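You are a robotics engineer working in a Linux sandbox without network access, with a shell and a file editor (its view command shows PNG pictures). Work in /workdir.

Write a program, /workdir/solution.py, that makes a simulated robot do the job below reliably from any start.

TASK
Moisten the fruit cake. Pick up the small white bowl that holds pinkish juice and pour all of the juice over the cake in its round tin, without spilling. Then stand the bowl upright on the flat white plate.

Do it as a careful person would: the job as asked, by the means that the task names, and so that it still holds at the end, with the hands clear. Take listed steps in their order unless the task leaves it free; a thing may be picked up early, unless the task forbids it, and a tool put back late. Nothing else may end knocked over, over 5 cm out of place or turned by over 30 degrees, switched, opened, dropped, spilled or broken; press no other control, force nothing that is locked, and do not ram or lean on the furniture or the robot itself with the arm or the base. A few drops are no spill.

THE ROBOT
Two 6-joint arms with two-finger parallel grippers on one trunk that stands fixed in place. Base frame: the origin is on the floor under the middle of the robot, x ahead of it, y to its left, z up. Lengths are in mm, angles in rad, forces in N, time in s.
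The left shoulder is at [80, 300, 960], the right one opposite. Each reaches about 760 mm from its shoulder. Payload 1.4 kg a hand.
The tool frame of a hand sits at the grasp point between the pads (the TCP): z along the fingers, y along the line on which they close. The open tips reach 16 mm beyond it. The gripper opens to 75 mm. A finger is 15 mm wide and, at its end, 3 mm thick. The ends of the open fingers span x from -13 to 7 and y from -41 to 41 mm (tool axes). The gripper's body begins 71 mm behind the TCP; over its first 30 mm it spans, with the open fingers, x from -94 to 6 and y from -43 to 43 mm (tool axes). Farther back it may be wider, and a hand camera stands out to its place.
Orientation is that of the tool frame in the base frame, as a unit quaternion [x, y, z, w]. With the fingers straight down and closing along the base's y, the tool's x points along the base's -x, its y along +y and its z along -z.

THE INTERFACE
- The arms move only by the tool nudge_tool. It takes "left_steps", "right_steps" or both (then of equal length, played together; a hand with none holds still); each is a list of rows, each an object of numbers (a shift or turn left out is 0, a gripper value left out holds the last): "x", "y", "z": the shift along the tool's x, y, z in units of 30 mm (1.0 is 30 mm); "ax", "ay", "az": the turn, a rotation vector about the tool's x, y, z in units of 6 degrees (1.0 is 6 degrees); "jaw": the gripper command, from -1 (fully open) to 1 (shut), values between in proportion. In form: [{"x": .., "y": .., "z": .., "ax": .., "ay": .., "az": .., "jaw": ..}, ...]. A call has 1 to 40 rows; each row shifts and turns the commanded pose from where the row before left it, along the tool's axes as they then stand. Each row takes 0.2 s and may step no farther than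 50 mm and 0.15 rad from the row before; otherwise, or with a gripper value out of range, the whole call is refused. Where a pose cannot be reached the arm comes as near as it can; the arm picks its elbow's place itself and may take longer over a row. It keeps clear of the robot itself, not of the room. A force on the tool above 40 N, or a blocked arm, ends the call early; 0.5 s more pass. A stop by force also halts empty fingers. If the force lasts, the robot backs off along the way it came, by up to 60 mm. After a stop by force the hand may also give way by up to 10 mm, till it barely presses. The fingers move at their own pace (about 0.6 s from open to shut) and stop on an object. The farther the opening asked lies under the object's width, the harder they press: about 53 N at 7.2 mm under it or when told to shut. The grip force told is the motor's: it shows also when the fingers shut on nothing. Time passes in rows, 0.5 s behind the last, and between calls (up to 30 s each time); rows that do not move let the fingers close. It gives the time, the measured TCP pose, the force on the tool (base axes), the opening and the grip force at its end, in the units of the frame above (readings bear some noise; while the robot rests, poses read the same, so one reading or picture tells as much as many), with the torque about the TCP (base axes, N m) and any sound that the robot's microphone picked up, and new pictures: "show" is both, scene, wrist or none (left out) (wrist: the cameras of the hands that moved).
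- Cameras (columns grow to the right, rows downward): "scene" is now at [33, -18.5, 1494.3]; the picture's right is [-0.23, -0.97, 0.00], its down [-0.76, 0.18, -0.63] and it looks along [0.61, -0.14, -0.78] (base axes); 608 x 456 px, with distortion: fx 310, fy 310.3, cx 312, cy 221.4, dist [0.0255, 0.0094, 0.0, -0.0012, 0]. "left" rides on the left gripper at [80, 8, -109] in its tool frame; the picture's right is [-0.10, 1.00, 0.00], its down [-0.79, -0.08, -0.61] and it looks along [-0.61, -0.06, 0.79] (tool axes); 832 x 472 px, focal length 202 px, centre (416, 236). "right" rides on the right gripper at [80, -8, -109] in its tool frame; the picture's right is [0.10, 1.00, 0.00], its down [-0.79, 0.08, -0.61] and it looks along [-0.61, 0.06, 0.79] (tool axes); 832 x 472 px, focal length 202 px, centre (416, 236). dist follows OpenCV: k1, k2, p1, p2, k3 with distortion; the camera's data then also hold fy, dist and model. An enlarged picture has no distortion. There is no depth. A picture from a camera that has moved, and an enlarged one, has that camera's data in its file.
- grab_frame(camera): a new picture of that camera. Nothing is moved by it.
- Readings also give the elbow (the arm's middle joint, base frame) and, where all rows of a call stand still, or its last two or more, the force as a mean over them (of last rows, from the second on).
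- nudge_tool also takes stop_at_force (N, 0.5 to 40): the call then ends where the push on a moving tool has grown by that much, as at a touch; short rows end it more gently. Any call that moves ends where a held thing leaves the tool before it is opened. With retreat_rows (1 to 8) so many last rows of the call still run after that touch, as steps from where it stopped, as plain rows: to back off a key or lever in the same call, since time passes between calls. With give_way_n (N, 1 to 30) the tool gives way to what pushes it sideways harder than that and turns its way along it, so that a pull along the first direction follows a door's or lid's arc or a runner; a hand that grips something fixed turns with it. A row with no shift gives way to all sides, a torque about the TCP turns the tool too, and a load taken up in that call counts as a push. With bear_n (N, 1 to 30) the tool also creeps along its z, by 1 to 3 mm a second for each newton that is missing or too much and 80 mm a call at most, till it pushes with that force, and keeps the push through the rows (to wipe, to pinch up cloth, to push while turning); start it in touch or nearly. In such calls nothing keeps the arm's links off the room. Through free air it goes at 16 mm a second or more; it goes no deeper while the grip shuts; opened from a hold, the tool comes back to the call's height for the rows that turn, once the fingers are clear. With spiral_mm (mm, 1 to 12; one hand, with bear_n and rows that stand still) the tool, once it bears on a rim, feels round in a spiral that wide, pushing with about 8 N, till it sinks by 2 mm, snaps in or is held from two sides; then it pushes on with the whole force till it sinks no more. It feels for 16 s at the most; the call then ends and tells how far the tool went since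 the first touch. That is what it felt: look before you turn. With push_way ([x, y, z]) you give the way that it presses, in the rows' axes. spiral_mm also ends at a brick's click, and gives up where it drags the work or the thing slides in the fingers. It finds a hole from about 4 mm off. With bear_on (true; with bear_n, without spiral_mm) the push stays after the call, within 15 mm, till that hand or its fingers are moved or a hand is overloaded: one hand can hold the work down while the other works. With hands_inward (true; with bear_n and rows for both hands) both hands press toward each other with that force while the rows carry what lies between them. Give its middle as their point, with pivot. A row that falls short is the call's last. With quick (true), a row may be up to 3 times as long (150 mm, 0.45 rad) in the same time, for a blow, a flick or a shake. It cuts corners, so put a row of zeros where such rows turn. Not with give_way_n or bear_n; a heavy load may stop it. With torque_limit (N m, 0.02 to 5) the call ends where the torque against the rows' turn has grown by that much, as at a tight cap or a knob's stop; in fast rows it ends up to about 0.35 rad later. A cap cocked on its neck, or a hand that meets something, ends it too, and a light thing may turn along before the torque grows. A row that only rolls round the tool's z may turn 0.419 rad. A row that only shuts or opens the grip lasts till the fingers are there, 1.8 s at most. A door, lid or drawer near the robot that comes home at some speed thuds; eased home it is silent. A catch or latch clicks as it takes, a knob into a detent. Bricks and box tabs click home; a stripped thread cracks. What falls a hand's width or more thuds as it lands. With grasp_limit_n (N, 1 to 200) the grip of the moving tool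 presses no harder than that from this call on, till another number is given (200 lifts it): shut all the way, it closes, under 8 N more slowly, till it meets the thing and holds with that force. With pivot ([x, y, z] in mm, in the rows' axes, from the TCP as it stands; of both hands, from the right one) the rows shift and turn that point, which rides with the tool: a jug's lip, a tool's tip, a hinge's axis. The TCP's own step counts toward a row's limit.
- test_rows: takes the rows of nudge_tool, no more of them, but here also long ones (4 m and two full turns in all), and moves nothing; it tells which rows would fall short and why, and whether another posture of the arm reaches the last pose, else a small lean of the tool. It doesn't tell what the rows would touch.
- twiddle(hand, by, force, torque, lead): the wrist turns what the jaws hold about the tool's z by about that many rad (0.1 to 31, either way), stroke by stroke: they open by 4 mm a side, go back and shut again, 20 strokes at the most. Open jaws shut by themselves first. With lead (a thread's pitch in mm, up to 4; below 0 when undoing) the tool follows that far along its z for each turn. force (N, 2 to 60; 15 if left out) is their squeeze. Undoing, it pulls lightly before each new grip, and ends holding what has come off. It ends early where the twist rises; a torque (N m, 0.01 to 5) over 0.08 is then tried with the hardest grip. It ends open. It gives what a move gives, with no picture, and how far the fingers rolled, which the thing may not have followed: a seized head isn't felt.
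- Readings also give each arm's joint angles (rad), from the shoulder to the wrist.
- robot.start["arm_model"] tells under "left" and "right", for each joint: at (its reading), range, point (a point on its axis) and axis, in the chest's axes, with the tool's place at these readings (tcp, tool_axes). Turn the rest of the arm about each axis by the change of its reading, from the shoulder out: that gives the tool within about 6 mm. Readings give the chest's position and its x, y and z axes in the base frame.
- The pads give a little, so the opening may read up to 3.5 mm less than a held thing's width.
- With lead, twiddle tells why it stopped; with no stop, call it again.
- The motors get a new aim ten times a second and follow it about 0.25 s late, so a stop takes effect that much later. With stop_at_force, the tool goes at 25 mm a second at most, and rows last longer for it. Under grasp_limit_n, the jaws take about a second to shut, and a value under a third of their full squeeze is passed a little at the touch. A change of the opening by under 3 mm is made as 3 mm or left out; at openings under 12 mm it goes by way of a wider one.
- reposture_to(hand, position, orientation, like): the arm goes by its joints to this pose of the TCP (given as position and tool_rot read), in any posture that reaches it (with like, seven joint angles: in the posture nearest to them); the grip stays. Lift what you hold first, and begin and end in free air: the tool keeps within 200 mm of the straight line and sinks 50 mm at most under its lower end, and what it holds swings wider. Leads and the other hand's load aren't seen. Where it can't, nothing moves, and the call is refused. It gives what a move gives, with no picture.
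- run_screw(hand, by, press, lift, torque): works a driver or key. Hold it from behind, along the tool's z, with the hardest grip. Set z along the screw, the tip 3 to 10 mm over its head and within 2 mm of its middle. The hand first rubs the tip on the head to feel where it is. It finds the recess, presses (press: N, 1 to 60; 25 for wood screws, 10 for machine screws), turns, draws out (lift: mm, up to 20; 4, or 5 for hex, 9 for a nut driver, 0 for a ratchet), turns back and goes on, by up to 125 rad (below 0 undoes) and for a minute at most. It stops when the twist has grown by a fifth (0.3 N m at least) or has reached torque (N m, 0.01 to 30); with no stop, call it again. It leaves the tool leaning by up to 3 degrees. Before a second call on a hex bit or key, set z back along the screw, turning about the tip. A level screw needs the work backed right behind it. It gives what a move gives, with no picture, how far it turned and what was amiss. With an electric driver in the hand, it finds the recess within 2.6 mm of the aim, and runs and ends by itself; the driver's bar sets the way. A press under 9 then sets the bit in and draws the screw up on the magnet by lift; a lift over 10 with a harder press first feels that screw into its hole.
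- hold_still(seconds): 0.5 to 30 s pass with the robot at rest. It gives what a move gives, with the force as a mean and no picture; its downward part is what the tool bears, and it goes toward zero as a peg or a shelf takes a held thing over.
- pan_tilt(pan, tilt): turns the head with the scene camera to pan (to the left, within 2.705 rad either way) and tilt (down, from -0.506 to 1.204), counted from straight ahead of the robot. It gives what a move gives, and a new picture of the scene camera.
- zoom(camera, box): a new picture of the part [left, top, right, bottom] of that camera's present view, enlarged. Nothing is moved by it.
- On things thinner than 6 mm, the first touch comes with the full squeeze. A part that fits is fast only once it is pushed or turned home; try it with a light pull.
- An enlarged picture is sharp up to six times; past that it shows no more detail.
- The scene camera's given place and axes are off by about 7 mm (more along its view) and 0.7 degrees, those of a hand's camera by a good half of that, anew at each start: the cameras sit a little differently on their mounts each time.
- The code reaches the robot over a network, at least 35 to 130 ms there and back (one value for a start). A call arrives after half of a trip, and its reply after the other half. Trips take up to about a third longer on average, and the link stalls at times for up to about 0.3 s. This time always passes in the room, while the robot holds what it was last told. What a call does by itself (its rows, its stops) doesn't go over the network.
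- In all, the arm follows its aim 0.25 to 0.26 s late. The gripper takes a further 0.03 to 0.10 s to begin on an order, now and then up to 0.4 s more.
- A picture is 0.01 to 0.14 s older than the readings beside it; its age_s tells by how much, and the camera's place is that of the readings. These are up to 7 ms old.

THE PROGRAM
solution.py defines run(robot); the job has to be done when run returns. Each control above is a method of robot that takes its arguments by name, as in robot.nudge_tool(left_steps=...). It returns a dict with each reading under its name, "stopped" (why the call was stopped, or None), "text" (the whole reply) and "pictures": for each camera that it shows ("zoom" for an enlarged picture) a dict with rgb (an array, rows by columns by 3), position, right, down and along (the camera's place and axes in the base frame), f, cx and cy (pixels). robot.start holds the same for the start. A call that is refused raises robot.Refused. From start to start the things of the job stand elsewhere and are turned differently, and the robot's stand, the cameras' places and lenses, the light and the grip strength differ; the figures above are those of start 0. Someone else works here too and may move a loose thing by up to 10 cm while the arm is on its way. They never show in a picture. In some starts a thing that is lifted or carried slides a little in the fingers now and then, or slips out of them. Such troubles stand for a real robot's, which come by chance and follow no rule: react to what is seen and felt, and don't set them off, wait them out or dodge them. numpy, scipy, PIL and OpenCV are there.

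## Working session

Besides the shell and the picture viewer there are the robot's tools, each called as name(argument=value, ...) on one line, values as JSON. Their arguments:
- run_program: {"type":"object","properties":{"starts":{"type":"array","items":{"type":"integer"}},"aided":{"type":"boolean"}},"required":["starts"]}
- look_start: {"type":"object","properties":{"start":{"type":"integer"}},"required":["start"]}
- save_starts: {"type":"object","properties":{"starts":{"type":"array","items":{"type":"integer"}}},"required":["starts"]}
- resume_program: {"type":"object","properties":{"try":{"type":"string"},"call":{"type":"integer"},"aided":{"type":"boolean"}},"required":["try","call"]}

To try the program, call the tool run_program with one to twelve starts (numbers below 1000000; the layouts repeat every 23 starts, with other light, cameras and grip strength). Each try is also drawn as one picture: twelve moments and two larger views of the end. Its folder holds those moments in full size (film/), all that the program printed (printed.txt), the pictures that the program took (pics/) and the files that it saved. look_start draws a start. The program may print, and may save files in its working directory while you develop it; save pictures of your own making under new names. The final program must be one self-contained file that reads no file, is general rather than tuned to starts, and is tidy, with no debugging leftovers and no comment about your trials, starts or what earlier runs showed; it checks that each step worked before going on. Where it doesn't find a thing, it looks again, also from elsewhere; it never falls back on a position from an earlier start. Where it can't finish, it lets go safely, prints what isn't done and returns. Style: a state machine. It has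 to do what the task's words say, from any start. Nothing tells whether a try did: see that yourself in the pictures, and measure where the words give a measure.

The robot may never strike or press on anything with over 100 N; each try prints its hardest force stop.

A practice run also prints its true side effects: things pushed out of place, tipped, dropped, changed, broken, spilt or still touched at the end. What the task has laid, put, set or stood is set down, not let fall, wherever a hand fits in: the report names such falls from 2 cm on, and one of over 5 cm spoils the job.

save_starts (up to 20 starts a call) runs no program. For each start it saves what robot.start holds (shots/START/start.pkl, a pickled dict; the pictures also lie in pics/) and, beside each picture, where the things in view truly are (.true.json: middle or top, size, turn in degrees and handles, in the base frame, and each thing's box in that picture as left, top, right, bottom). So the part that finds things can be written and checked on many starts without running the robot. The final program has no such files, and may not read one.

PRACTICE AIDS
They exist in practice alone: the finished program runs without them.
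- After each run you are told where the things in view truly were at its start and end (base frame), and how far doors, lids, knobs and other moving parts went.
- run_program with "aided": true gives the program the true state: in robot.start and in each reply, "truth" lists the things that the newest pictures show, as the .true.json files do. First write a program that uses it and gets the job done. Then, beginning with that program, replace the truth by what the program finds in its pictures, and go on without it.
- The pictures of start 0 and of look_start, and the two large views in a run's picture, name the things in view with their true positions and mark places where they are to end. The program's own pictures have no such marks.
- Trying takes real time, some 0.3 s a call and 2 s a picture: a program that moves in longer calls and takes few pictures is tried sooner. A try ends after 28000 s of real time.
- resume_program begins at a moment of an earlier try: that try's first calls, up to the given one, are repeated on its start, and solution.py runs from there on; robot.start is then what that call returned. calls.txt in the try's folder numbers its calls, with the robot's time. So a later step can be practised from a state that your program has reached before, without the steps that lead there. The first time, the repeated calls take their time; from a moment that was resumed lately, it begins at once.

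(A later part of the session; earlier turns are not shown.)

```bash
cd /workdir; cat src/c_see.py
```

```text
# ---------------------------------------------------------------- seeing

MOST_TILT = rad(61)
BOWL_POINTS = np.concatenate([circle(radius, 48) + z * UP for radius, z in BOWL_OUTLINE])


@dataclass
class Rim:
    """A bright, rounded rim. The edge that shows best lies `bead` outside of its middle line."""
    radius: float
    bead: float


BOWL_RIM, PLATE_RIM = Rim(BOWL_RADIUS, 1.6), Rim(PLATE_RADIUS - 1.6, 1.6)
TIN_RIM = Rim(TIN_RADIUS - 3.5, -2.3)


@dataclass
class Ring:
    """A rim as it is seen, with the share of it that edges bear out."""
    middle: np.ndarray
    normal: np.ndarray
    support: float


class View:
    """A white-balanced picture with its camera, whose told pose is moved by `correction`."""

    def __init__(self, picture, camera, correction):
        rgb = np.asarray(picture["rgb"], np.float32)
        darkest, brightest = rgb.min(-1), rgb.max(-1)
        neutral = (darkest > 0.68 * brightest) & (darkest > 30) & (brightest < 250)
        cast = np.ones(3, np.float32)
        if neutral.mean() > 0.05:
            cast = np.median(rgb[neutral] / rgb[neutral].mean(-1, keepdims=True), axis=0)
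        self.camera, self.correction = camera, correction
        self.rgb = rgb / cast
        self.level = np.log(self.rgb.min(-1) + 25.0)
        self.clear = np.pad(np.ones_like(darkest[3:-3, 3:-3]), 3)
        self.size = np.array(rgb.shape[1::-1], float)
        self.position = carried(correction, np.array([picture["position"]], float))[0]
        self.axes = np.array([correction[:3, :3] @ picture[k] for k in ("right", "down", "along")])
        self.focal = np.array([picture["f"], picture.get("fy", picture["f"])], float)
        self.centre = np.array([picture["cx"], picture["cy"]], float)
        self.distortion = np.asarray(picture.get("dist", np.zeros(5)), float)

    def project(self, points):
        local = (points - self.position) @ self.axes.T
        x, y = np.moveaxis(local[..., :2] / np.maximum(local[..., 2:], 1.0), -1, 0)
        k1, k2, p1, p2, k3 = self.distortion
        rr = np.minimum(x * x + y * y, 4.0)
        swell = 1 + rr * (k1 + rr * (k2 + rr * k3))
        bent = np.stack([x * swell + 2 * p1 * x * y + p2 * (rr + 2 * x * x),
                         y * swell + 2 * p2 * x * y + p1 * (rr + 2 * y * y)], -1)
        return bent * self.focal + self.centre

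    def scale(self, points):
        """Pixels per mm at points."""
        return self.focal[0] / np.maximum((points - self.position) @ self.axes[2], 20.0)

    def ignore(self, points):
        """Leave out the part of the picture that a convex thing with these points covers."""
        hull = cv2.convexHull(np.int32(self.project(points)))
        cv2.fillConvexPoly(self.clear, hull, 0.0)
        cv2.polylines(self.clear, [hull], True, 0.0, 11)

    def ridges(self, point):
        """This view with only bright lines left, about as wide as a rim is at the point."""
        width = int(2.2 * BOWL_WALL * self.scale(point) + 3.0) | 1
        level = cv2.GaussianBlur(np.log(self.rgb.min(-1) + 25.0), (0, 0), 1.0)
        lines = cv2.morphologyEx(level, cv2.MORPH_TOPHAT,
                                 cv2.getStructuringElement(cv2.MORPH_ELLIPSE, (width, width)))
        white = np.minimum(np.exp(level) / (whiteness(self) + 25.0), 1.0)
        view = copy(self)
        view.level = np.float32(3.0 * white**2 * lines)
        return view

    def shows(self, pixels):
        return sample(self.clear, pixels) > 0.99

    def colours(self, points):
        return sample(self.rgb, self.project(points))

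    def smooth(self, blur):
        return cv2.GaussianBlur(self.level, (0, 0), blur)

    def slopes(self, blur):
        """The gradient of the picture's level, smoothed over so many pixels."""
        slopes = np.dstack(np.gradient(self.smooth(blur))[::-1])
        return slopes * self.clear[..., None] * np.float32(blur)

    def box(self, point, radius):
        """A box of the picture's shape that holds a ball round the point."""
        half = np.minimum(radius * self.scale(point) * self.size / self.size[1], self.size / 2)
        middle = np.clip(self.project(point), half, self.size - half)
        return [int(round(v)) for v in np.r_[middle - half, middle + half]]

    def at_height(self, points, height):
        """The points on the same lines of sight that lie at that height."""
        rays = points - self.position
        return self.position + rays * (height - self.position[2]) / rays[..., 2:]


def sample(image, pixels):
    """The image's values at pixels of any shape; 0 outside."""
    count = pixels[..., 0].size
    where = np.zeros((-(-count // 1024) * 1024, 2), np.float32)
    where[:count] = np.clip(pixels.reshape(-1, 2), -1e4, 1e4)
    values = cv2.remap(image, where.reshape(-1, 1024, 2), None, cv2.INTER_LINEAR)
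    values = values.reshape((-1,) + image.shape[2:])[:count]
    return values.reshape(pixels.shape[:-1] + image.shape[2:])


def outward(loop):
    """Outward unit normals of closed, convex loops of pixels."""
    along = np.roll(loop, -1, -2) - np.roll(loop, 1, -2)
    normals = along[..., ::-1] * [1, -1] / (norm(along, axis=-1, keepdims=True) + 1e-9)
    side = np.sign(((loop - loop.mean(-2, keepdims=True)) * normals).sum((-1, -2)))
    return normals * side[..., None, None]


def edge_match(slopes, loops):
    """From -1 to 1: how plainly the picture darkens outward at each pixel of the loops."""
    slope = sample(slopes, loops)
    size = norm(slope, axis=-1)
    agreement = -(slope * outward(loops)).sum(-1) / (size + 1e-6)
    return agreement**3 * size / (size + 0.03)


def ring_scores(view, middles, rim, blur, normal=UP):
    """How well a rim matches the picture at each of these middles."""
    loops = view.project(middles[:, None] + circle(rim.radius + rim.bead, 44) @ righting(normal))
    return np.sign(rim.bead) * edge_match(view.slopes(blur), loops).mean(-1)


def peaks(points, scores, distance, count):
    """The best-scoring points that lie at least so far apart."""
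    scores, found = np.array(scores), []
    while len(found) < count and scores.max() > -np.inf:
        found.append(points[np.argmax(scores)])
        scores[norm(points - found[-1], axis=1) < distance] = -np.inf
    return found


def fit_edges(view, outline, start, spread, reaches, either_way=False):
    """Fit parameters so that `outline(parameters)`, pixels and normals, lies on edges.

    The picture darkens along the normals, unless `either_way`. `spread` tells how far each
    parameter is expected from its start, `reaches` how far to look in each round. Gives the
    parameters and the share of the visible outline that edges bear out.
    """
    values = start = np.array(start, float)
    for reach in reaches:
        pixels, normals = outline(values)
        shown = view.shows(pixels)
        steps = np.arange(-reach, reach + 0.25, 0.5)
        slope = sample(view.slopes(max(0.9, reach / 6.0)),
                       pixels[:, None] + steps[:, None] * normals[:, None])
        fall = -(slope * normals[:, None]).sum(-1)
        fall = np.abs(fall) if either_way else np.maximum(fall, 0)
        fall = fall**3 / ((slope**2).sum(-1) + 1e-9)
        best = np.argmax(fall * (1 - 0.7 * (steps / reach) ** 2), 1)
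        strength = fall[np.arange(len(best)), best] * shown
        weight = np.sqrt(strength / (strength + 0.03))
        found = pixels + steps[best, None] * normals

        def misfit(trial):
            across = ((outline(trial)[0] - found) * normals).sum(-1) / max(0.6, reach / 5.0)
            return np.r_[weight * np.sign(across) * np.sqrt(np.log1p(across**2)),
                         (trial - start) / spread]

        values = least_squares(misfit, values, x_scale=spread, max_nfev=25).x
    off = np.abs(((outline(values)[0] - found) * normals).sum(-1))
    return values, np.mean((off < 1.3) & (strength > 0.012)) / max(shown.mean(), 0.45)


def fit_ring(view, middle, rim, spread, reach, normal=UP):
    """Fit a rim near a first guess; `spread` is the guess's error in place and tilt."""
    loop = circle(rim.radius, 120) @ righting(normal)

    def tilted(values):
        return turn([values[3], values[4], 0.0], 1.0)

    def outline(values):
        points = values[:3] + loop @ tilted(values).T
        pixels = view.project(points)
        normals = outward(pixels)
        return (pixels + normals * rim.bead * view.scale(points)[:, None],
                normals * np.sign(rim.bead))

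    reaches = [reach, reach, 0.6 * reach + 1, 0.3 * reach + 2, 3.0, 2.5]
    values, support = fit_edges(view, outline, np.r_[middle, 0, 0], np.repeat(spread, [3, 2]),
                                reaches)
    return Ring(values[:3], tilted(values) @ normal, support)


def seek_ring(view, middle, rim, search, rise, tilt, normal=UP):
    """Find a rim up to `search` beside and `rise` above or below where it is expected."""
    step = max(search / 20.0, 3.0)
    lifts = np.arange(-(rise // step), rise // step + 1) * step
    middles = (middle + disc(search, step)[:, None] + lifts[:, None] * UP).reshape(-1, 3)
    blur = float(np.clip(0.6 * step * view.scale(middle), 1.5, 4.0))
    rings = [fit_ring(view, guess, rim, (15.0, tilt), 4.0 * blur, normal)
             for look in (view, view.ridges(middle))
             for guess in peaks(middles, ring_scores(look, middles, rim, blur, normal), 3 * step, 3)]
    return max(rings, key=lambda ring: ring.support)


def seek_tilted_rings(view, middle, rim, search, heights):
    """The best fits, of unlike tilt, for a rim that may lie any way near a line of sight."""
    normals = turn(disc(MOST_TILT, rad(12)), 1.0) @ UP
    middles = np.concatenate([view.at_height(middle + disc(search, 6.0), z) for z in heights])
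    blur = 3.5 * view.scale(middle)
    scores = np.array([ring_scores(view, middles, rim, blur, normal) for normal in normals])
    guesses = peaks(np.c_[middles[scores.argmax(1)], 100.0 * normals], scores.max(1), 30.0, 6)
    rings = [fit_ring(view, guess[:3], rim, (15.0, 0.15), 4.0 * blur, guess[3:] / 100.0)
             for guess in guesses]
    return [ring for ring in rings if ring.support > 0.7]


def still_there(view, middle, normal, rim, least):
    """Whether at least this share of a rim's visible part is borne out where it was."""
    ring = fit_ring(view, middle, rim, (5.0, 0.015), max(4.0, 5.0 * view.scale(middle)), normal)
    return ring.support > least and apart(view.at_height(ring.middle, middle[2]), middle) < 18.0


def juicy(colours, least):
    """Whether colours have the orange-pink hue of the juice and the cake, rather than red."""
    red, green, blue = np.moveaxis(colours, -1, 0)
    return (red - green > least * (red + 15.0)) & (green - blue > 0.09 * (red - blue))


def grey(colours):
    return colours.min(-1) > 0.8 * colours.max(-1)


def whiteness(view):
    """How bright white things come out in this picture."""
    return np.percentile(view.rgb[::4, ::4].min(-1), 96)


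def work_area(height, step):
    """A grid over the part of the counter that the hands can reach."""
    ahead, left = np.meshgrid(np.arange(260.0, 880.0, step), np.arange(-560.0, 560.0, step))
    return np.c_[ahead.ravel(), left.ravel(), np.full(ahead.size, height)]


def find_tin(view, middles, rise, tilt):
    """The tin, near one of these middles: a bright rim round the colour of the cake."""
    blur = 2.5 * view.scale(middles.mean(0))
    cake = juicy(cv2.GaussianBlur(view.rgb, (0, 0), blur), 0.14).astype(np.float32)
    pixels = view.project(middles[:, None] + disc(CAKE_RADIUS, 12.0) - (TIN_TOP - CAKE_TOP) * UP)
    votes = ((1.3 * sample(cake, pixels) - 0.3) * view.shows(pixels)).mean(1)
    if votes.max() < 0.15:
        return None
    ring = seek_ring(view, middles[np.argmax(votes)], TIN_RIM, 60.0, rise, tilt)
    return ring if ring.support > 0.5 else None


def find_plate(view):
    """The plate: a round, evenly white disc of its size."""
    middles = work_area(PLATE_TOP, 6.0)
    scores = ring_scores(view, middles, PLATE_RIM, 1.6)
    best = (0.0, None)
    for guess in peaks(middles, scores, 60.0, 5):
        ring = fit_ring(view, guess, PLATE_RIM, (8.0, 0.02), 4.0)
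        within = view.colours(ring.middle + np.r_[circle(72.0, 36), circle(88.0, 36)])
        around = np.percentile(view.colours(ring.middle + circle(115.0, 36)).min(-1), 40)
        white = np.mean(grey(within) & (within.min(-1) > max(1.5 * around, 0.6 * whiteness(view))))
        if ring.support > 0.7 and white > 0.5 and ring.support + white > best[0]:
            best = (ring.support + white, view.at_height(ring.middle, PLATE_TOP))
    return best[1]


def white_wall(view, ring):
    """The share of a bowl's far inner wall that is as white as china."""
    wall = np.r_[circle(47.0, 36) - 7 * UP, circle(44.0, 36) - 15 * UP] @ righting(ring.normal)
    ahead = wall @ unit(ring.middle - view.position)
    colours = view.colours(ring.middle + wall[ahead > np.percentile(ahead, 45)])
    return np.mean(grey(colours) & (colours.min(-1) > 0.5 * whiteness(view)))


def bowl_guesses(view, count):
    """Likely places of the bowl's rim: bright rings of its size, white within."""
    middles = work_area(COUNTER + BOWL_HEIGHT, 6.0)
    scores = ring_scores(view, middles, BOWL_RIM, 1.5)
    rings = [fit_ring(view, guess, BOWL_RIM, (4.0, 0.01), 3.0)
             for guess in peaks(middles, scores, 40.0, 8)]
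    rings.sort(key=lambda ring: -ring.support - white_wall(view, ring))
    return [ring.middle for ring in rings[:count]]


def standing_rim(view, ring, tin, plate):
    """The middle of an upright bowl's rim, at the height that goes with what it stands on."""
    for middle, radius, top in ((tin, CAKE_RADIUS, CAKE_TOP), (plate, PLATE_RADIUS, WELL_TOP)):
        rim = view.at_height(ring.middle, top + BOWL_HEIGHT)
        if middle is not None and apart(rim, middle) < radius:
            return rim
    return view.at_height(ring.middle, COUNTER + BOWL_HEIGHT)


def juice_share(view, ring):
    """The share of the bowl's opening through which juice shows."""
    return np.mean(juicy(view.colours(ring.middle + disc(46.0, 1.5) @ righting(ring.normal)), 0.1))


def find_clutter(view, bowl, tin, plate):
    """Points of the counter that other things cover: they are coloured, unlike the stone."""
    points = work_area(COUNTER + 5.0, 6.0)
    colours = sample(cv2.GaussianBlur(view.rgb, (0, 0), 1.0), view.project(points))
    covered = np.ptp(colours, axis=-1) > 0.25 * colours.max(-1) + 8.0
    for middle, radius in ((bowl, BOWL_RADIUS), (tin, TIN_RADIUS), (plate, PLATE_RADIUS)):
        covered &= apart(points, view.at_height(middle, COUNTER + 5.0)) > 1.15 * radius
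    return points[covered]


def mount_error(view, tool, opening):
    """How the hand's camera sits off its told place (tool axes), from its dark fingertips."""
    tips = FINGER_TIP + np.array([[0, -opening / 2, 0], [0, opening / 2, 0]])
    reach = int(13.0 * view.scale(tool[:3, 3]))
    seen = []
    for column, row in np.round(view.project(carried(tool, tips))).astype(int):
        patch = view.smooth(1.0)[row - reach:row + 2 * reach, column - reach:column + reach]
        dark, bright = np.percentile(patch, 4), np.percentile(patch, 70)
        labels = cv2.connectedComponents(np.uint8(patch < (dark + 1.5 * bright) / 2.5))[1]
        rows, columns = np.nonzero(labels == np.bincount(labels[-1], minlength=2)[1:].argmax() + 1)
        if bright - dark < 0.4 or len(rows) == 0 or rows.min() == 0:
            return None
        seen.append((column - reach + columns[rows <= rows.min() + 2].mean(),
                     row - reach + rows.min()))

    def misfit(error):
        return np.r_[(view.project(carried(tool, tips - error)) - seen).ravel()
                     / (0.6 * view.scale(tool[:3, 3])), error / 3.0]

    fit = least_squares(misfit, np.zeros(3))
    return fit.x if fit.cost < 15.0 else None
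```

```bash
cd /workdir; cat src/d_arm.py src/e_plan.py
```

```text
# ---------------------------------------------------------------- moving

BRISK, CAREFUL, GENTLE, CREEP = 200.0, 85.0, 50.0, 25.0  # mm/s
MM_PER_RAD = 300.0
ROW_TIME, MOST_ROWS, RAMP_ROWS = 0.2, 40, 3
SAFE_HEIGHT = TIN_TOP + 85.0
LEAST_ELBOW = rad(29)  # a straighter arm is hard to steer
MOST_BIAS, MOST_LAG = 0.09, 40.0
MOST_TWIST, MOST_RISE = rad(12), 36.0
BENDING = np.array([0.0, -0.49, 1.0, -0.51, 0.0, 0.0])  # draws a stretched arm in along its length
LIFTING_LAG = rad([1.5, 0.8, 1.8])  # of shoulder, elbow and wrist, by friction and the load
PARKED = np.array([0.9, -0.55, 2.0, 0.42, 0.0, 0.0])
OVERLOOKING = np.array([-0.35, -0.25, 1.35, 1.45, 0.0, 0.0])


class Trouble(Exception):
    """A step did not work."""


def within_limits(angles):
    """The nearest joint angles that can be told."""
    lack = np.maximum(LEAST_ELBOW - angles[:, 2:3], 0.0)
    return np.clip(angles + lack * BENDING, JOINT_LOW + 0.02, JOINT_HIGH - 0.02)


class Arm:
    """An arm. The hand lies off its readings, and the soft joints trail their command."""

    def __init__(self, robot, name, side):
        self.robot, self.name, self.side = robot, name, side
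        self.origin = SHOULDER * [1, side, 1]
        self.twist = np.zeros(3)  # how the hand is turned from its reading, in the arm's heading
        self.rise = 0.0  # how far the hand is above its reading
        self.mount = np.zeros(3)  # how the camera sits off its told place, in the tool's axes
        self.shift = np.zeros(3)  # from where the head sees things to where this hand does
        self.bias = np.zeros(6)  # what the joints have to be told beyond the wanted angles
        self.note(robot.start)
        self.command = self.reading

    def note(self, reply):
        self.reading = pose(reply[f"{self.name}_position"],
                            Rotation.from_quat(reply[f"{self.name}_tool_rot"]).as_matrix())
        self.angles = joints_for(self.origin, self.reading)[0]
        self.opening = reply[f"{self.name}_gripper_width"]

    def heading(self, poses):
        """The turn from straight ahead to where the poses lie from the shoulder."""
        return turn(UP, np.arctan2(poses[..., 1, 3] - self.origin[1],
                                   poses[..., 0, 3] - self.origin[0]))

    def corrected(self, poses, sign):
        """True poses for read ones (sign 1), or read poses for true ones (sign -1)."""
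        return pose(poses[..., :3, 3] + sign * self.rise * UP,
                    turn(self.heading(poses) @ self.twist, sign) @ poses[..., :3, :3])

    @property
    def tool(self):
        return self.corrected(self.reading, 1)

    def joints(self, tools):
        """The joint readings at which the tool truly has these poses, and the reach left."""
        angles, spare = joints_for(self.origin, self.corrected(tools, -1))
        unused = (UPPER_ARM + FOREARM) * (1 - np.cos((LEAST_ELBOW - FOREARM_BEND) / 2))
        return angles, np.minimum(spare, joints_for(self.origin, tools)[1]) - unused

    def toward_shoulder(self, point):
        return unit((self.origin - point) * LEVEL)

    def send(self, commands, opening=None, **options):
        """One call of nudge_tool through these commanded poses."""
        steps = inv(np.concatenate([self.command[None], commands[:-1]])) @ commands
        rows = [dict(zip(("x", "y", "z", "ax", "ay", "az"), row)) for row in
                np.c_[steps[:, :3, 3] / 30.0, rotation_vector(steps) / rad(6)].tolist()]
        if opening is not None:
            rows[0]["jaw"] = max(1.0 - 2.0 * opening / FULL_OPENING, -1.0)
        reply = self.robot.nudge_tool(**{f"{self.name}_steps": rows}, **options)
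        self.note(reply)
        self.command = commands[-1]
        if reply["stopped"] or "out of reach" in reply["text"]:
            lagging = ("blocked" in str(reply["stopped"])
                       and norm((self.reading - self.command)[:3, 3]) < MOST_LAG)
            if not lagging:
                self.command = tool_for(self.origin, self.angles + self.bias)
            self.restate(reply[f"{self.name}_joint angles"])
            if not lagging:
                raise Trouble(reply["stopped"] or f"the {self.name} hand fell short")
        return reply

    def restate(self, posture):
        """Rows are steps from the robot's command, which a stop changes: set it anew."""
        try:
            self.note(self.robot.reposture_to(
                hand=self.name, position=self.command[:3, 3].tolist(), like=list(posture),
                orientation=Rotation.from_matrix(self.command[:3, :3]).as_quat().tolist()))
        except self.robot.Refused:
            self.command, self.bias = self.reading, np.zeros(6)

    def follow(self, tools, speed, opening=None):
        """Pass through tool poses by the joints, easing in and out."""
        wanted = self.joints(tools.reshape(-1, 4, 4))[0]
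        angles = np.vstack([joints_for(self.origin, self.command)[0],
                            within_limits(wanted + self.bias)])
        angles = interpolate(np.linspace(0, len(wanted), 25 * len(wanted) + 1),
                             np.arange(len(angles)), angles)
        poses = tool_for(self.origin, angles)
        steps = inv(poses[:-1]) @ poses[1:]
        turns = np.maximum(norm(rotation_vector(steps), axis=1),
                           abs(np.diff(angles, axis=0)).max(1))
        way = np.r_[0, np.cumsum(np.maximum(norm(steps[:, :3, 3], axis=1), MM_PER_RAD * turns))]
        rows = int(way[-1] / (speed * ROW_TIME)) + 1
        calls = -(-rows // (MOST_ROWS - RAMP_ROWS))
        middles = np.arange(-(-rows // calls) + min(rows, RAMP_ROWS)) + 0.5
        pace = np.minimum(np.minimum(middles, middles[::-1]), RAMP_ROWS)
        for call in range(calls):
            marks = (call + np.cumsum(pace) / pace.sum()) * way[-1] / calls
            self.send(tool_for(self.origin, interpolate(marks, way, angles)), opening)

    def settle(self, tool, tolerance):
        """Make up for sag and friction at this pose. Gives how far off the tool remains."""
        wanted = within_limits(self.joints(tool[None])[0])[0]
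        for _ in range(4):
            off = inv(tool_for(self.origin, wanted)) @ self.reading
            if norm(off[:3, 3]) < tolerance and norm(rotation_vector(off)) < tolerance / 150.0:
                break
            lag = wanted - self.angles
            if wanted[2] < 1.4 * LEAST_ELBOW:
                lag -= lag[2] * BENDING
            self.bias = np.clip(self.bias + 0.8 * lag, -MOST_BIAS, MOST_BIAS)
            self.follow(tool, CREEP)
        return norm((tool - self.tool)[:3, 3])

    def go(self, tools, speed, tolerance, opening=None):
        self.follow(tools, speed, opening)
        return self.settle(tools.reshape(-1, 4, 4)[-1], tolerance)

    def set_jaws(self, opening, **options):
        self.send(np.array([self.command] * 6), opening, **options)

    def take_posture(self, angles, facing=None):
        """Rise clear of the things, then take these joint angles, swung toward a point if given."""
        angles = angles * [self.side, 1, 1, 1, 1, 1]
        if facing is not None:
            angles[0] = np.arctan2(facing[1] - self.origin[1], facing[0] - self.origin[0])
        posture = self.corrected(tool_for(self.origin, angles), 1)
        if norm((posture - self.tool)[:3, 3]) < MOST_LAG:
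            return
        self.bias = np.zeros(6)
        if self.tool[2, 3] < SAFE_HEIGHT - 10.0:
            rise = np.linspace(0, SAFE_HEIGHT - self.tool[2, 3], 12)[1:, None]
            slope = UP + 0.5 * self.toward_shoulder(self.tool[:3, 3])
            self.follow(shifted(self.tool, rise * slope), CAREFUL)
        self.follow(posture, BRISK, FULL_OPENING)

    def look(self):
        picture = self.send(self.command[None], show="wrist")["pictures"][self.name]
        return View(picture, self.name, self.tool @ pose(self.mount) @ inv(self.reading))

    def gauge_camera(self):
        """Find how the camera sits on the hand, once."""
        if not self.mount.any():
            found = mount_error(self.look(), self.tool, self.opening)
            self.mount = self.mount if found is None else found

    def learn_from(self, ring, height):
        """Correct the readings by a level rim of known height. Gives its middle, or None."""
        seen = inv(self.tool) @ pose(ring.middle, righting(ring.normal).T)
        correction = righting((self.reading @ seen)[:3, 2])
        middle = self.reading[:3, 3] + correction @ self.reading[:3, :3] @ seen[:3, 3]
        twist = rotation_vector(correction) @ self.heading(self.reading)
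        if norm(twist) > MOST_TWIST or abs(height - middle[2]) > MOST_RISE:
            return None
        self.twist, self.rise = twist, height - middle[2]
        return np.r_[middle[:2], height]


# ---------------------------------------------------------------- planning

GRIP_OPENING = 44.0
GRIP_LEANS = rad([30, 40, 46, 50, 54, 57, 60, 63, 66])
GRIP_SKEWS, ROLL_PER_SKEW = rad([0, 12, 20, 27, 34, 40]), 0.65
DOWN_WALL = np.array([-np.sin(BOWL_FLARE), 0.0, -np.cos(BOWL_FLARE)])
POUR_TILT = rad(100)
CARRY_HEIGHT = TIN_TOP + BOWL_HEIGHT + 34.0
YAWS = rad(np.arange(0.0, 360.0, 5.0))
BARRED = 100.0
RELAY_COST = 4.0
BOWL_BALLS = np.c_[BOWL_POINTS[::4], np.zeros(len(BOWL_POINTS[::4]))]


@dataclass
class Layout:
    """Where the things are: the middles of their rims, the bowl's axis, points of other things."""
    bowl: np.ndarray
    axis: np.ndarray
    tin: np.ndarray
    plate: np.ndarray
    clutter: np.ndarray

    @property
    def bowl_on_counter(self):
        return tilt_of(self.axis) < rad(1) and abs(self.bowl[2] - COUNTER - BOWL_HEIGHT) < 1.0

    def bowls(self, yaws):
        """The bowl's pose, with the grip on the side that each yaw names."""
        return pose(self.bowl, righting(self.axis).T @ turn(UP, yaws))

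    def solids(self):
        """Tin, cake, plate and counter as upright tubes (middle, inner and outer radius, top)."""
        return [(self.tin, CAKE_RADIUS, TIN_RADIUS, TIN_TOP),
                (self.tin, -np.inf, TIN_RADIUS, CAKE_TOP),
                (self.plate, PLATE_RADIUS - 15.0, PLATE_RADIUS, PLATE_TOP),
                (self.plate, -np.inf, PLATE_RADIUS, PLATE_TOP - 6.0),
                (self.plate, -np.inf, np.inf, COUNTER)]

    def moved(self, shift):
        return Layout(self.bowl + shift, self.axis, self.tin + shift, self.plate + shift,
                      self.clutter + shift)


@dataclass
class Plan:
    """How the bowl is taken, and whether it is emptied in that grip."""
    arm: Arm
    finger: int
    lean: float
    skew: float
    yaw: float
    cost: float
    pours: bool = False

    @property
    def grip(self):
        """The tool in the bowl's frame once shut. Askew fingers roll the bowl toward them."""
        return pose(wall_grip(self.lean, self.finger)[:3, 3],
                    wall_grip(self.lean - ROLL_PER_SKEW * self.skew, self.finger)[:3, :3])

    @property
    def opening(self):
        return GRIP_OPENING + 25.0 * self.skew

    def slid(self, share):
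        """The grip once the bowl has slid this share of the way out of it, drooping as it goes."""
        return pose(self.grip[:3, 3] - share * (tip_depth(self.lean) - 2.0) * DOWN_WALL,
                    turn([0, 1, 0], share * rad(6)) @ self.grip[:3, :3])

    def tool(self, layout, heights=0.0):
        """The tool at the bowl's wall, or at heights above it on its way there."""
        grip = skewed(wall_grip(self.lean, self.finger), self.skew)
        return layout.bowls(self.yaw) @ drawn_back(grip, heights, 0.45 * np.asarray(heights))

    def overlook(self, layout, height):
        """A tool pose from which the hand's camera sees the bowl's whole rim from above."""
        tool = replace(self, lean=rad(38)).tool(layout, height)
        return reachable_near(self.arm, drawn_back(tool, 0.0, 15.0), layout, self.opening)


def tip_depth(lean):
    """How far down the wall the fingers go. The flattest grips go less far, for the camera's sake."""
    return np.interp(lean, rad([60, 66]), [24.0, 11.5])


def wall_grip(lean, inner_finger):
    """The tool in the bowl's frame: pads flat on the wall, leaning along it, camera below."""
    y = inner_finger * np.array([-np.cos(BOWL_FLARE), 0.0, np.sin(BOWL_FLARE)])
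    z = np.cos(lean) * DOWN_WALL - np.sin(lean) * np.cross(y, DOWN_WALL)
    depth = tip_depth(lean) - FINGER_TIP[2] * np.cos(lean) - FINGER_TIP[0] * np.sin(lean)
    return pose(np.array([BOWL_RADIUS, 0.0, 0.0]) + depth * DOWN_WALL, np.c_[np.cross(y, z), y, z])


def skewed(grip, skew):
    """The grip turned toward the bowl's middle, so that the arm reaches a farther bowl."""
    return pose(grip[:3, 3], turn(UP, skew * np.sign(grip[1, 2])) @ grip[:3, :3])


def hand_balls(arm, opening):
    """Balls (x, y, z, radius) in the tool's frame that stand for the hand, its camera first."""
    half = opening / 2
    balls = [(87, 9 * arm.side, -118, 16), (45, 5 * arm.side, -120, 8), (-44, 0, -115, 36),
             (-44, 0, -166, 42)]
    for y in (-1, 1):
        balls += [(0, y * (half + 2), 4, 2), (0, y * (half + 5), -25, 6),
                  (-2, y * (half + 12), -62, 10), (-86, y * (half + 12), -62, 10),
                  (-8, y * 38, -84, 15), (-80, y * 38, -84, 15)]
    return np.array(balls, float)


def gap(poses, balls, solids):
    """For each pose, the least distance of the balls that ride on it from the solids."""
    points = carried(poses, balls[:, :3])
    least = np.inf
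    for middle, inner, outer, top in solids:
        out = apart(points, middle)
        beside, above = np.maximum(out - outer, inner - out), points[..., 2] - top
        least = np.minimum(least, np.hypot(np.maximum(beside, 0), np.maximum(above, 0))
                           + np.minimum(np.maximum(beside, above), 0))
    return (least - balls[:, 3]).min(-1)


def clutter_distance(points, layout):
    """How far points lie, seen from above, from the nearest other thing."""
    if not len(layout.clutter):
        return np.full(points.shape[:-1], np.inf)
    return cKDTree(layout.clutter[:, :2]).query(points[..., :2])[0]


def shortfall(value, least, ample):
    """A cost that is 0 from `ample` on, 1 at `least` and over BARRED below that."""
    return np.maximum((ample - value) / (ample - least), 0) ** 2 + BARRED * (value < least)


def hand_cost(arm, tools, layout, opening=BOWL_WALL, least=5.0):
    """What speaks against tool poses: little reach or joint travel left, little room."""
    joints, spare = arm.joints(tools)
    margin = np.minimum(joints - JOINT_LOW, JOINT_HIGH - joints) - [0, 0, 0, 0, 0.25, 0]
    balls, solids = hand_balls(arm, opening), layout.solids()
    return (3 * shortfall(spare, -1.0, 26.0) + shortfall(margin.min(-1), 0.08, 0.35)
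            + 2 * shortfall(gap(tools, balls, solids[:-1]), least, least + 15.0)
            + 2 * shortfall(gap(tools, balls, solids[-1:]), least, least + 20.0))


def resting_costs(arm, tools, layout):
    """The cost of taking or leaving the bowl with each of these tool poses."""
    camera = carried(tools, hand_balls(arm, 0.0)[:1, :3])[:, 0]
    grazes = (clutter_distance(camera, layout) < 35.0) & (camera[:, 2] < COUNTER + 42.0)
    askew = arm.joints(tools)[0][:, 4]
    return hand_cost(arm, tools, layout, GRIP_OPENING) + 4.0 * grazes + 0.5 * askew**2


def pour_bowls(point, lip, yaw, swing, tilts):
    """Bowl poses that tip over the rim at the angle `lip`, which stays low above `point`."""
    lip, yaw, swing, tilts = np.broadcast_arrays(lip, yaw, swing, tilts)
    rotation = (turn(UP, yaw + swing * tilts / POUR_TILT + lip) @ turn([0, 1, 0], tilts)
                @ turn(UP, -lip))
    spout = BOWL_RADIUS * np.stack([np.cos(lip), np.sin(lip), np.zeros_like(lip)], -1)
    radii, heights = np.array(BOWL_OUTLINE).T
    lowest = (heights * np.cos(tilts[..., None]) - radii * np.sin(tilts[..., None])).min(-1)
    position = point - (rotation @ spout[..., None])[..., 0]
    position[..., 2] = CARRY_HEIGHT - BOWL_HEIGHT - lowest
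    return pose(position, rotation)


def best_pour(arm, grip, layout):
    """The cheapest way to empty the bowl over the cake: (cost, arguments of pour_bowls)."""
    lip, yaw, swing = (a.ravel() for a in np.meshgrid(
        rad([120, 150, 180, 210, 240]), YAWS[::3], rad([-60, -30, 0, 30, 60])))
    tilts = np.linspace(0, POUR_TILT, 7)
    best = (np.inf, None)
    for offset in (0.0, 16.0, 32.0):
        if (offset / 25.0) ** 2 > best[0]:
            break
        point = layout.tin + offset * arm.toward_shoulder(layout.tin)
        tools = pour_bowls(point, lip[:, None], yaw[:, None], swing[:, None], tilts) @ grip
        costs = (hand_cost(arm, tools, layout, least=20.0).max(-1)
                 + 0.3 * swing**2 + 0.5 * (lip - np.pi) ** 2 + (offset / 25.0) ** 2
                 + 0.2 * (arm.joints(tools)[0][..., 4] ** 2).max(-1))
        k = np.argmin(costs)
        if costs[k] < best[0]:
            best = (costs[k], (point, lip[k], yaw[k], swing[k]))
    return best


def best_standing(arm, grip, rim, layout):
    """The cheapest way to stand the bowl with its rim there: (cost, pose of the bowl)."""
    bowls = pose(rim, turn(UP, YAWS))
    costs = resting_costs(arm, bowls @ grip, layout)
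    return costs.min(), bowls[np.argmin(costs)]


def best_on_plate(arm, grip, layout):
    """The cheapest way to stand the bowl on the plate: (cost, pose of the bowl)."""
    rim = np.r_[layout.plate[:2], WELL_TOP + BOWL_HEIGHT]
    options = [(offset / 10.0,
                *best_standing(arm, grip, rim + offset * arm.toward_shoulder(rim), layout))
               for offset in (0.0, 6.0, 12.0)]
    return min(((extra + cost, bowl) for extra, cost, bowl in options), key=lambda o: o[0])


def relay_spot(layout):
    """A bare spot of the counter, between the things, that both hands reach well."""
    shares = np.array([(a, b, 1 - a - b) for a in np.linspace(0, 1, 31)
                       for b in np.linspace(0, 1 - a, 31)])
    spots = shares @ np.array([layout.bowl, layout.tin, layout.plate])
    spots[:, 2] = COUNTER + BOWL_HEIGHT
    farthest = np.maximum(apart(spots, SHOULDER), apart(spots, SHOULDER * [1, -1, 1]))
    costs = (shortfall(apart(spots, layout.tin) - TIN_RADIUS - BOWL_RADIUS, 25.0, 90.0)
             + shortfall(apart(spots, layout.plate) - PLATE_RADIUS - BOWL_RADIUS, 15.0, 55.0)
             + shortfall(clutter_distance(spots, layout) - BOWL_RADIUS, 5.0, 40.0)
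             + (np.maximum(farthest - 580.0, 0) / 70.0) ** 2)
    return spots[np.argmin(costs)]


def best_plan(arms, layout, poured, former=None):
    """Choose the hand and the grip, and whether that grip also pours. None if nothing serves."""
    spot = relay_spot(layout)
    picks = []
    for arm, finger, lean in product(arms, (1, -1), GRIP_LEANS):
        grip = wall_grip(lean, finger)
        costs = np.array([resting_costs(arm, layout.bowls(YAWS) @ skewed(grip, skew), layout)
                          + 8.0 * skew for skew in GRIP_SKEWS])
        skew, yaw = np.unravel_index(np.argmin(costs), costs.shape)
        cost = costs.min() + (lean - rad(46)) ** 2 + 0.3 * (tip_depth(0.0) - tip_depth(lean))
        if former and finger != former.finger:
            cost += 1.0
        picks.append(Plan(arm, finger, lean, GRIP_SKEWS[skew], YAWS[yaw], cost))
    best = None
    for pick in sorted(picks, key=lambda plan: plan.cost):
        limit = best.cost if best else BARRED
        if pick.cost >= limit:
            break
        relay = RELAY_COST + best_standing(pick.arm, pick.grip, spot, layout)[0]
        finish = min(relay, best_on_plate(pick.arm, pick.grip, layout)[0])
        if not poured and pick.cost + finish < limit:
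            finish += best_pour(pick.arm, pick.grip, layout)[0]
            pick.pours = finish < relay + 1.0
            finish = min(finish, relay + 1.0)
        pick.cost += finish
        best = pick if pick.cost < limit else best
    return best


def drawn_back(tool, up, back):
    """The tool raised and drawn back against the way that it points, once or step by step."""
    return shifted(tool, np.multiply.outer(up, UP)
                   - np.multiply.outer(back, unit(tool[:3, 2] * LEVEL)))


def reachable_near(arm, tool, layout, opening):
    """The tool pose, shifted sideways as far as the arm asks for it."""
    shifts = disc(72.0, 12.0)
    tools = shifted(tool, shifts)
    return tools[np.argmin(hand_cost(arm, tools, layout, opening) + (shifts**2).sum(1) / 40.0**2)]


def climb(arm, grip, bowl, layout):
    """Bowl poses from `bowl` up to the carrying height, drawing in where the arm or tin asks."""
    sideways = disc(9.0, 3.0)
    path = [bowl]
    while path[-1][2, 3] < CARRY_HEIGHT - 0.5:
        bowls = shifted(path[-1], sideways + UP * min(10.0, CARRY_HEIGHT - path[-1][2, 3]))
        costs = (hand_cost(arm, bowls @ grip, layout) + 0.01 * (sideways**2).sum(1)
                 + shortfall(gap(bowls, BOWL_BALLS, layout.solids()[:1]), 4.0, 28.0))
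        path.append(bowls[np.argmin(costs)])


def sweep(arm, first, last):
    """Poses from one to another, going round the shoulder."""
    ends = np.array([first, last])
    x, y, heights = (ends[:, :3, 3] - arm.origin).T
    angles = np.arctan2(y, x)
    local = turn(UP, -angles) @ ends[:, :3, :3]
    share = np.linspace(0, 1, 25)
    angle, radius, height = interpolate(share, [0, 1], np.c_[angles, np.hypot(x, y), heights]).T
    return pose(arm.origin + np.c_[radius * np.cos(angle), radius * np.sin(angle), height],
                turn(UP, angle) @ turn(rotation_vector(local[1] @ local[0].T), share) @ local[0])


def hidden_share(arm, tools, eye, points):
    """For each tool pose, the share of its points that the arm hides from an eye."""
    elbow, wrist = arm_points(arm.origin, arm.joints(tools)[0])
    links = [elbow + share * (wrist - elbow) for share in np.linspace(0, 1, 7)]
    links.append(carried(tools, np.array([[-105.0, 0.0, -166.0]]))[:, 0])
    balls = hand_balls(arm, BOWL_WALL)
    middles = np.concatenate([np.stack(links, 1), carried(tools, balls[:, :3])], 1) - eye
    radii = np.r_[np.full(len(links), 62.0), balls[:, 3] + 14.0]
    off = norm(np.cross(middles[:, None], unit(points - eye)[:, :, None]), axis=-1)
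    return (off < radii).any(-1).mean(-1)


def best_showing(arm, grip, bowl, layout, eye):
    """A pose near `bowl` in which the eye sees the bowl's bottom past the arm, or None."""
    options = []
    for shift, yaw in product(disc(90.0, 45.0), rad(np.arange(-75, 76, 15))):
        position = bowl[:3, 3] + shift + 12.0 * UP
        sight = unit(eye - position)
        tipped = turn(unit(np.cross(UP, sight)), max(tilt_of(sight) - rad(30), 0.0))
        options.append((pose(position, tipped @ turn(UP, yaw) @ bowl[:3, :3]),
                        (shift @ shift) / 150.0**2 + 0.2 * yaw**2))
    bowls, costs = (np.array(column) for column in zip(*options))
    bottom = np.r_[circle(30.0, 8) - 35.0 * UP, circle(BOWL_RADIUS, 8)]
    costs = (costs + hand_cost(arm, bowls @ grip, layout, least=20.0)
             + 6 * hidden_share(arm, bowls @ grip, eye, carried(bowls, bottom)))
    for k in np.argsort(costs)[:10]:
        way = sweep(arm, bowl, bowls[k]) @ grip
        if costs[k] < 5.0 and hand_cost(arm, way, layout, least=15.0).max() < BARRED:
            return bowls[k]
    return None
```

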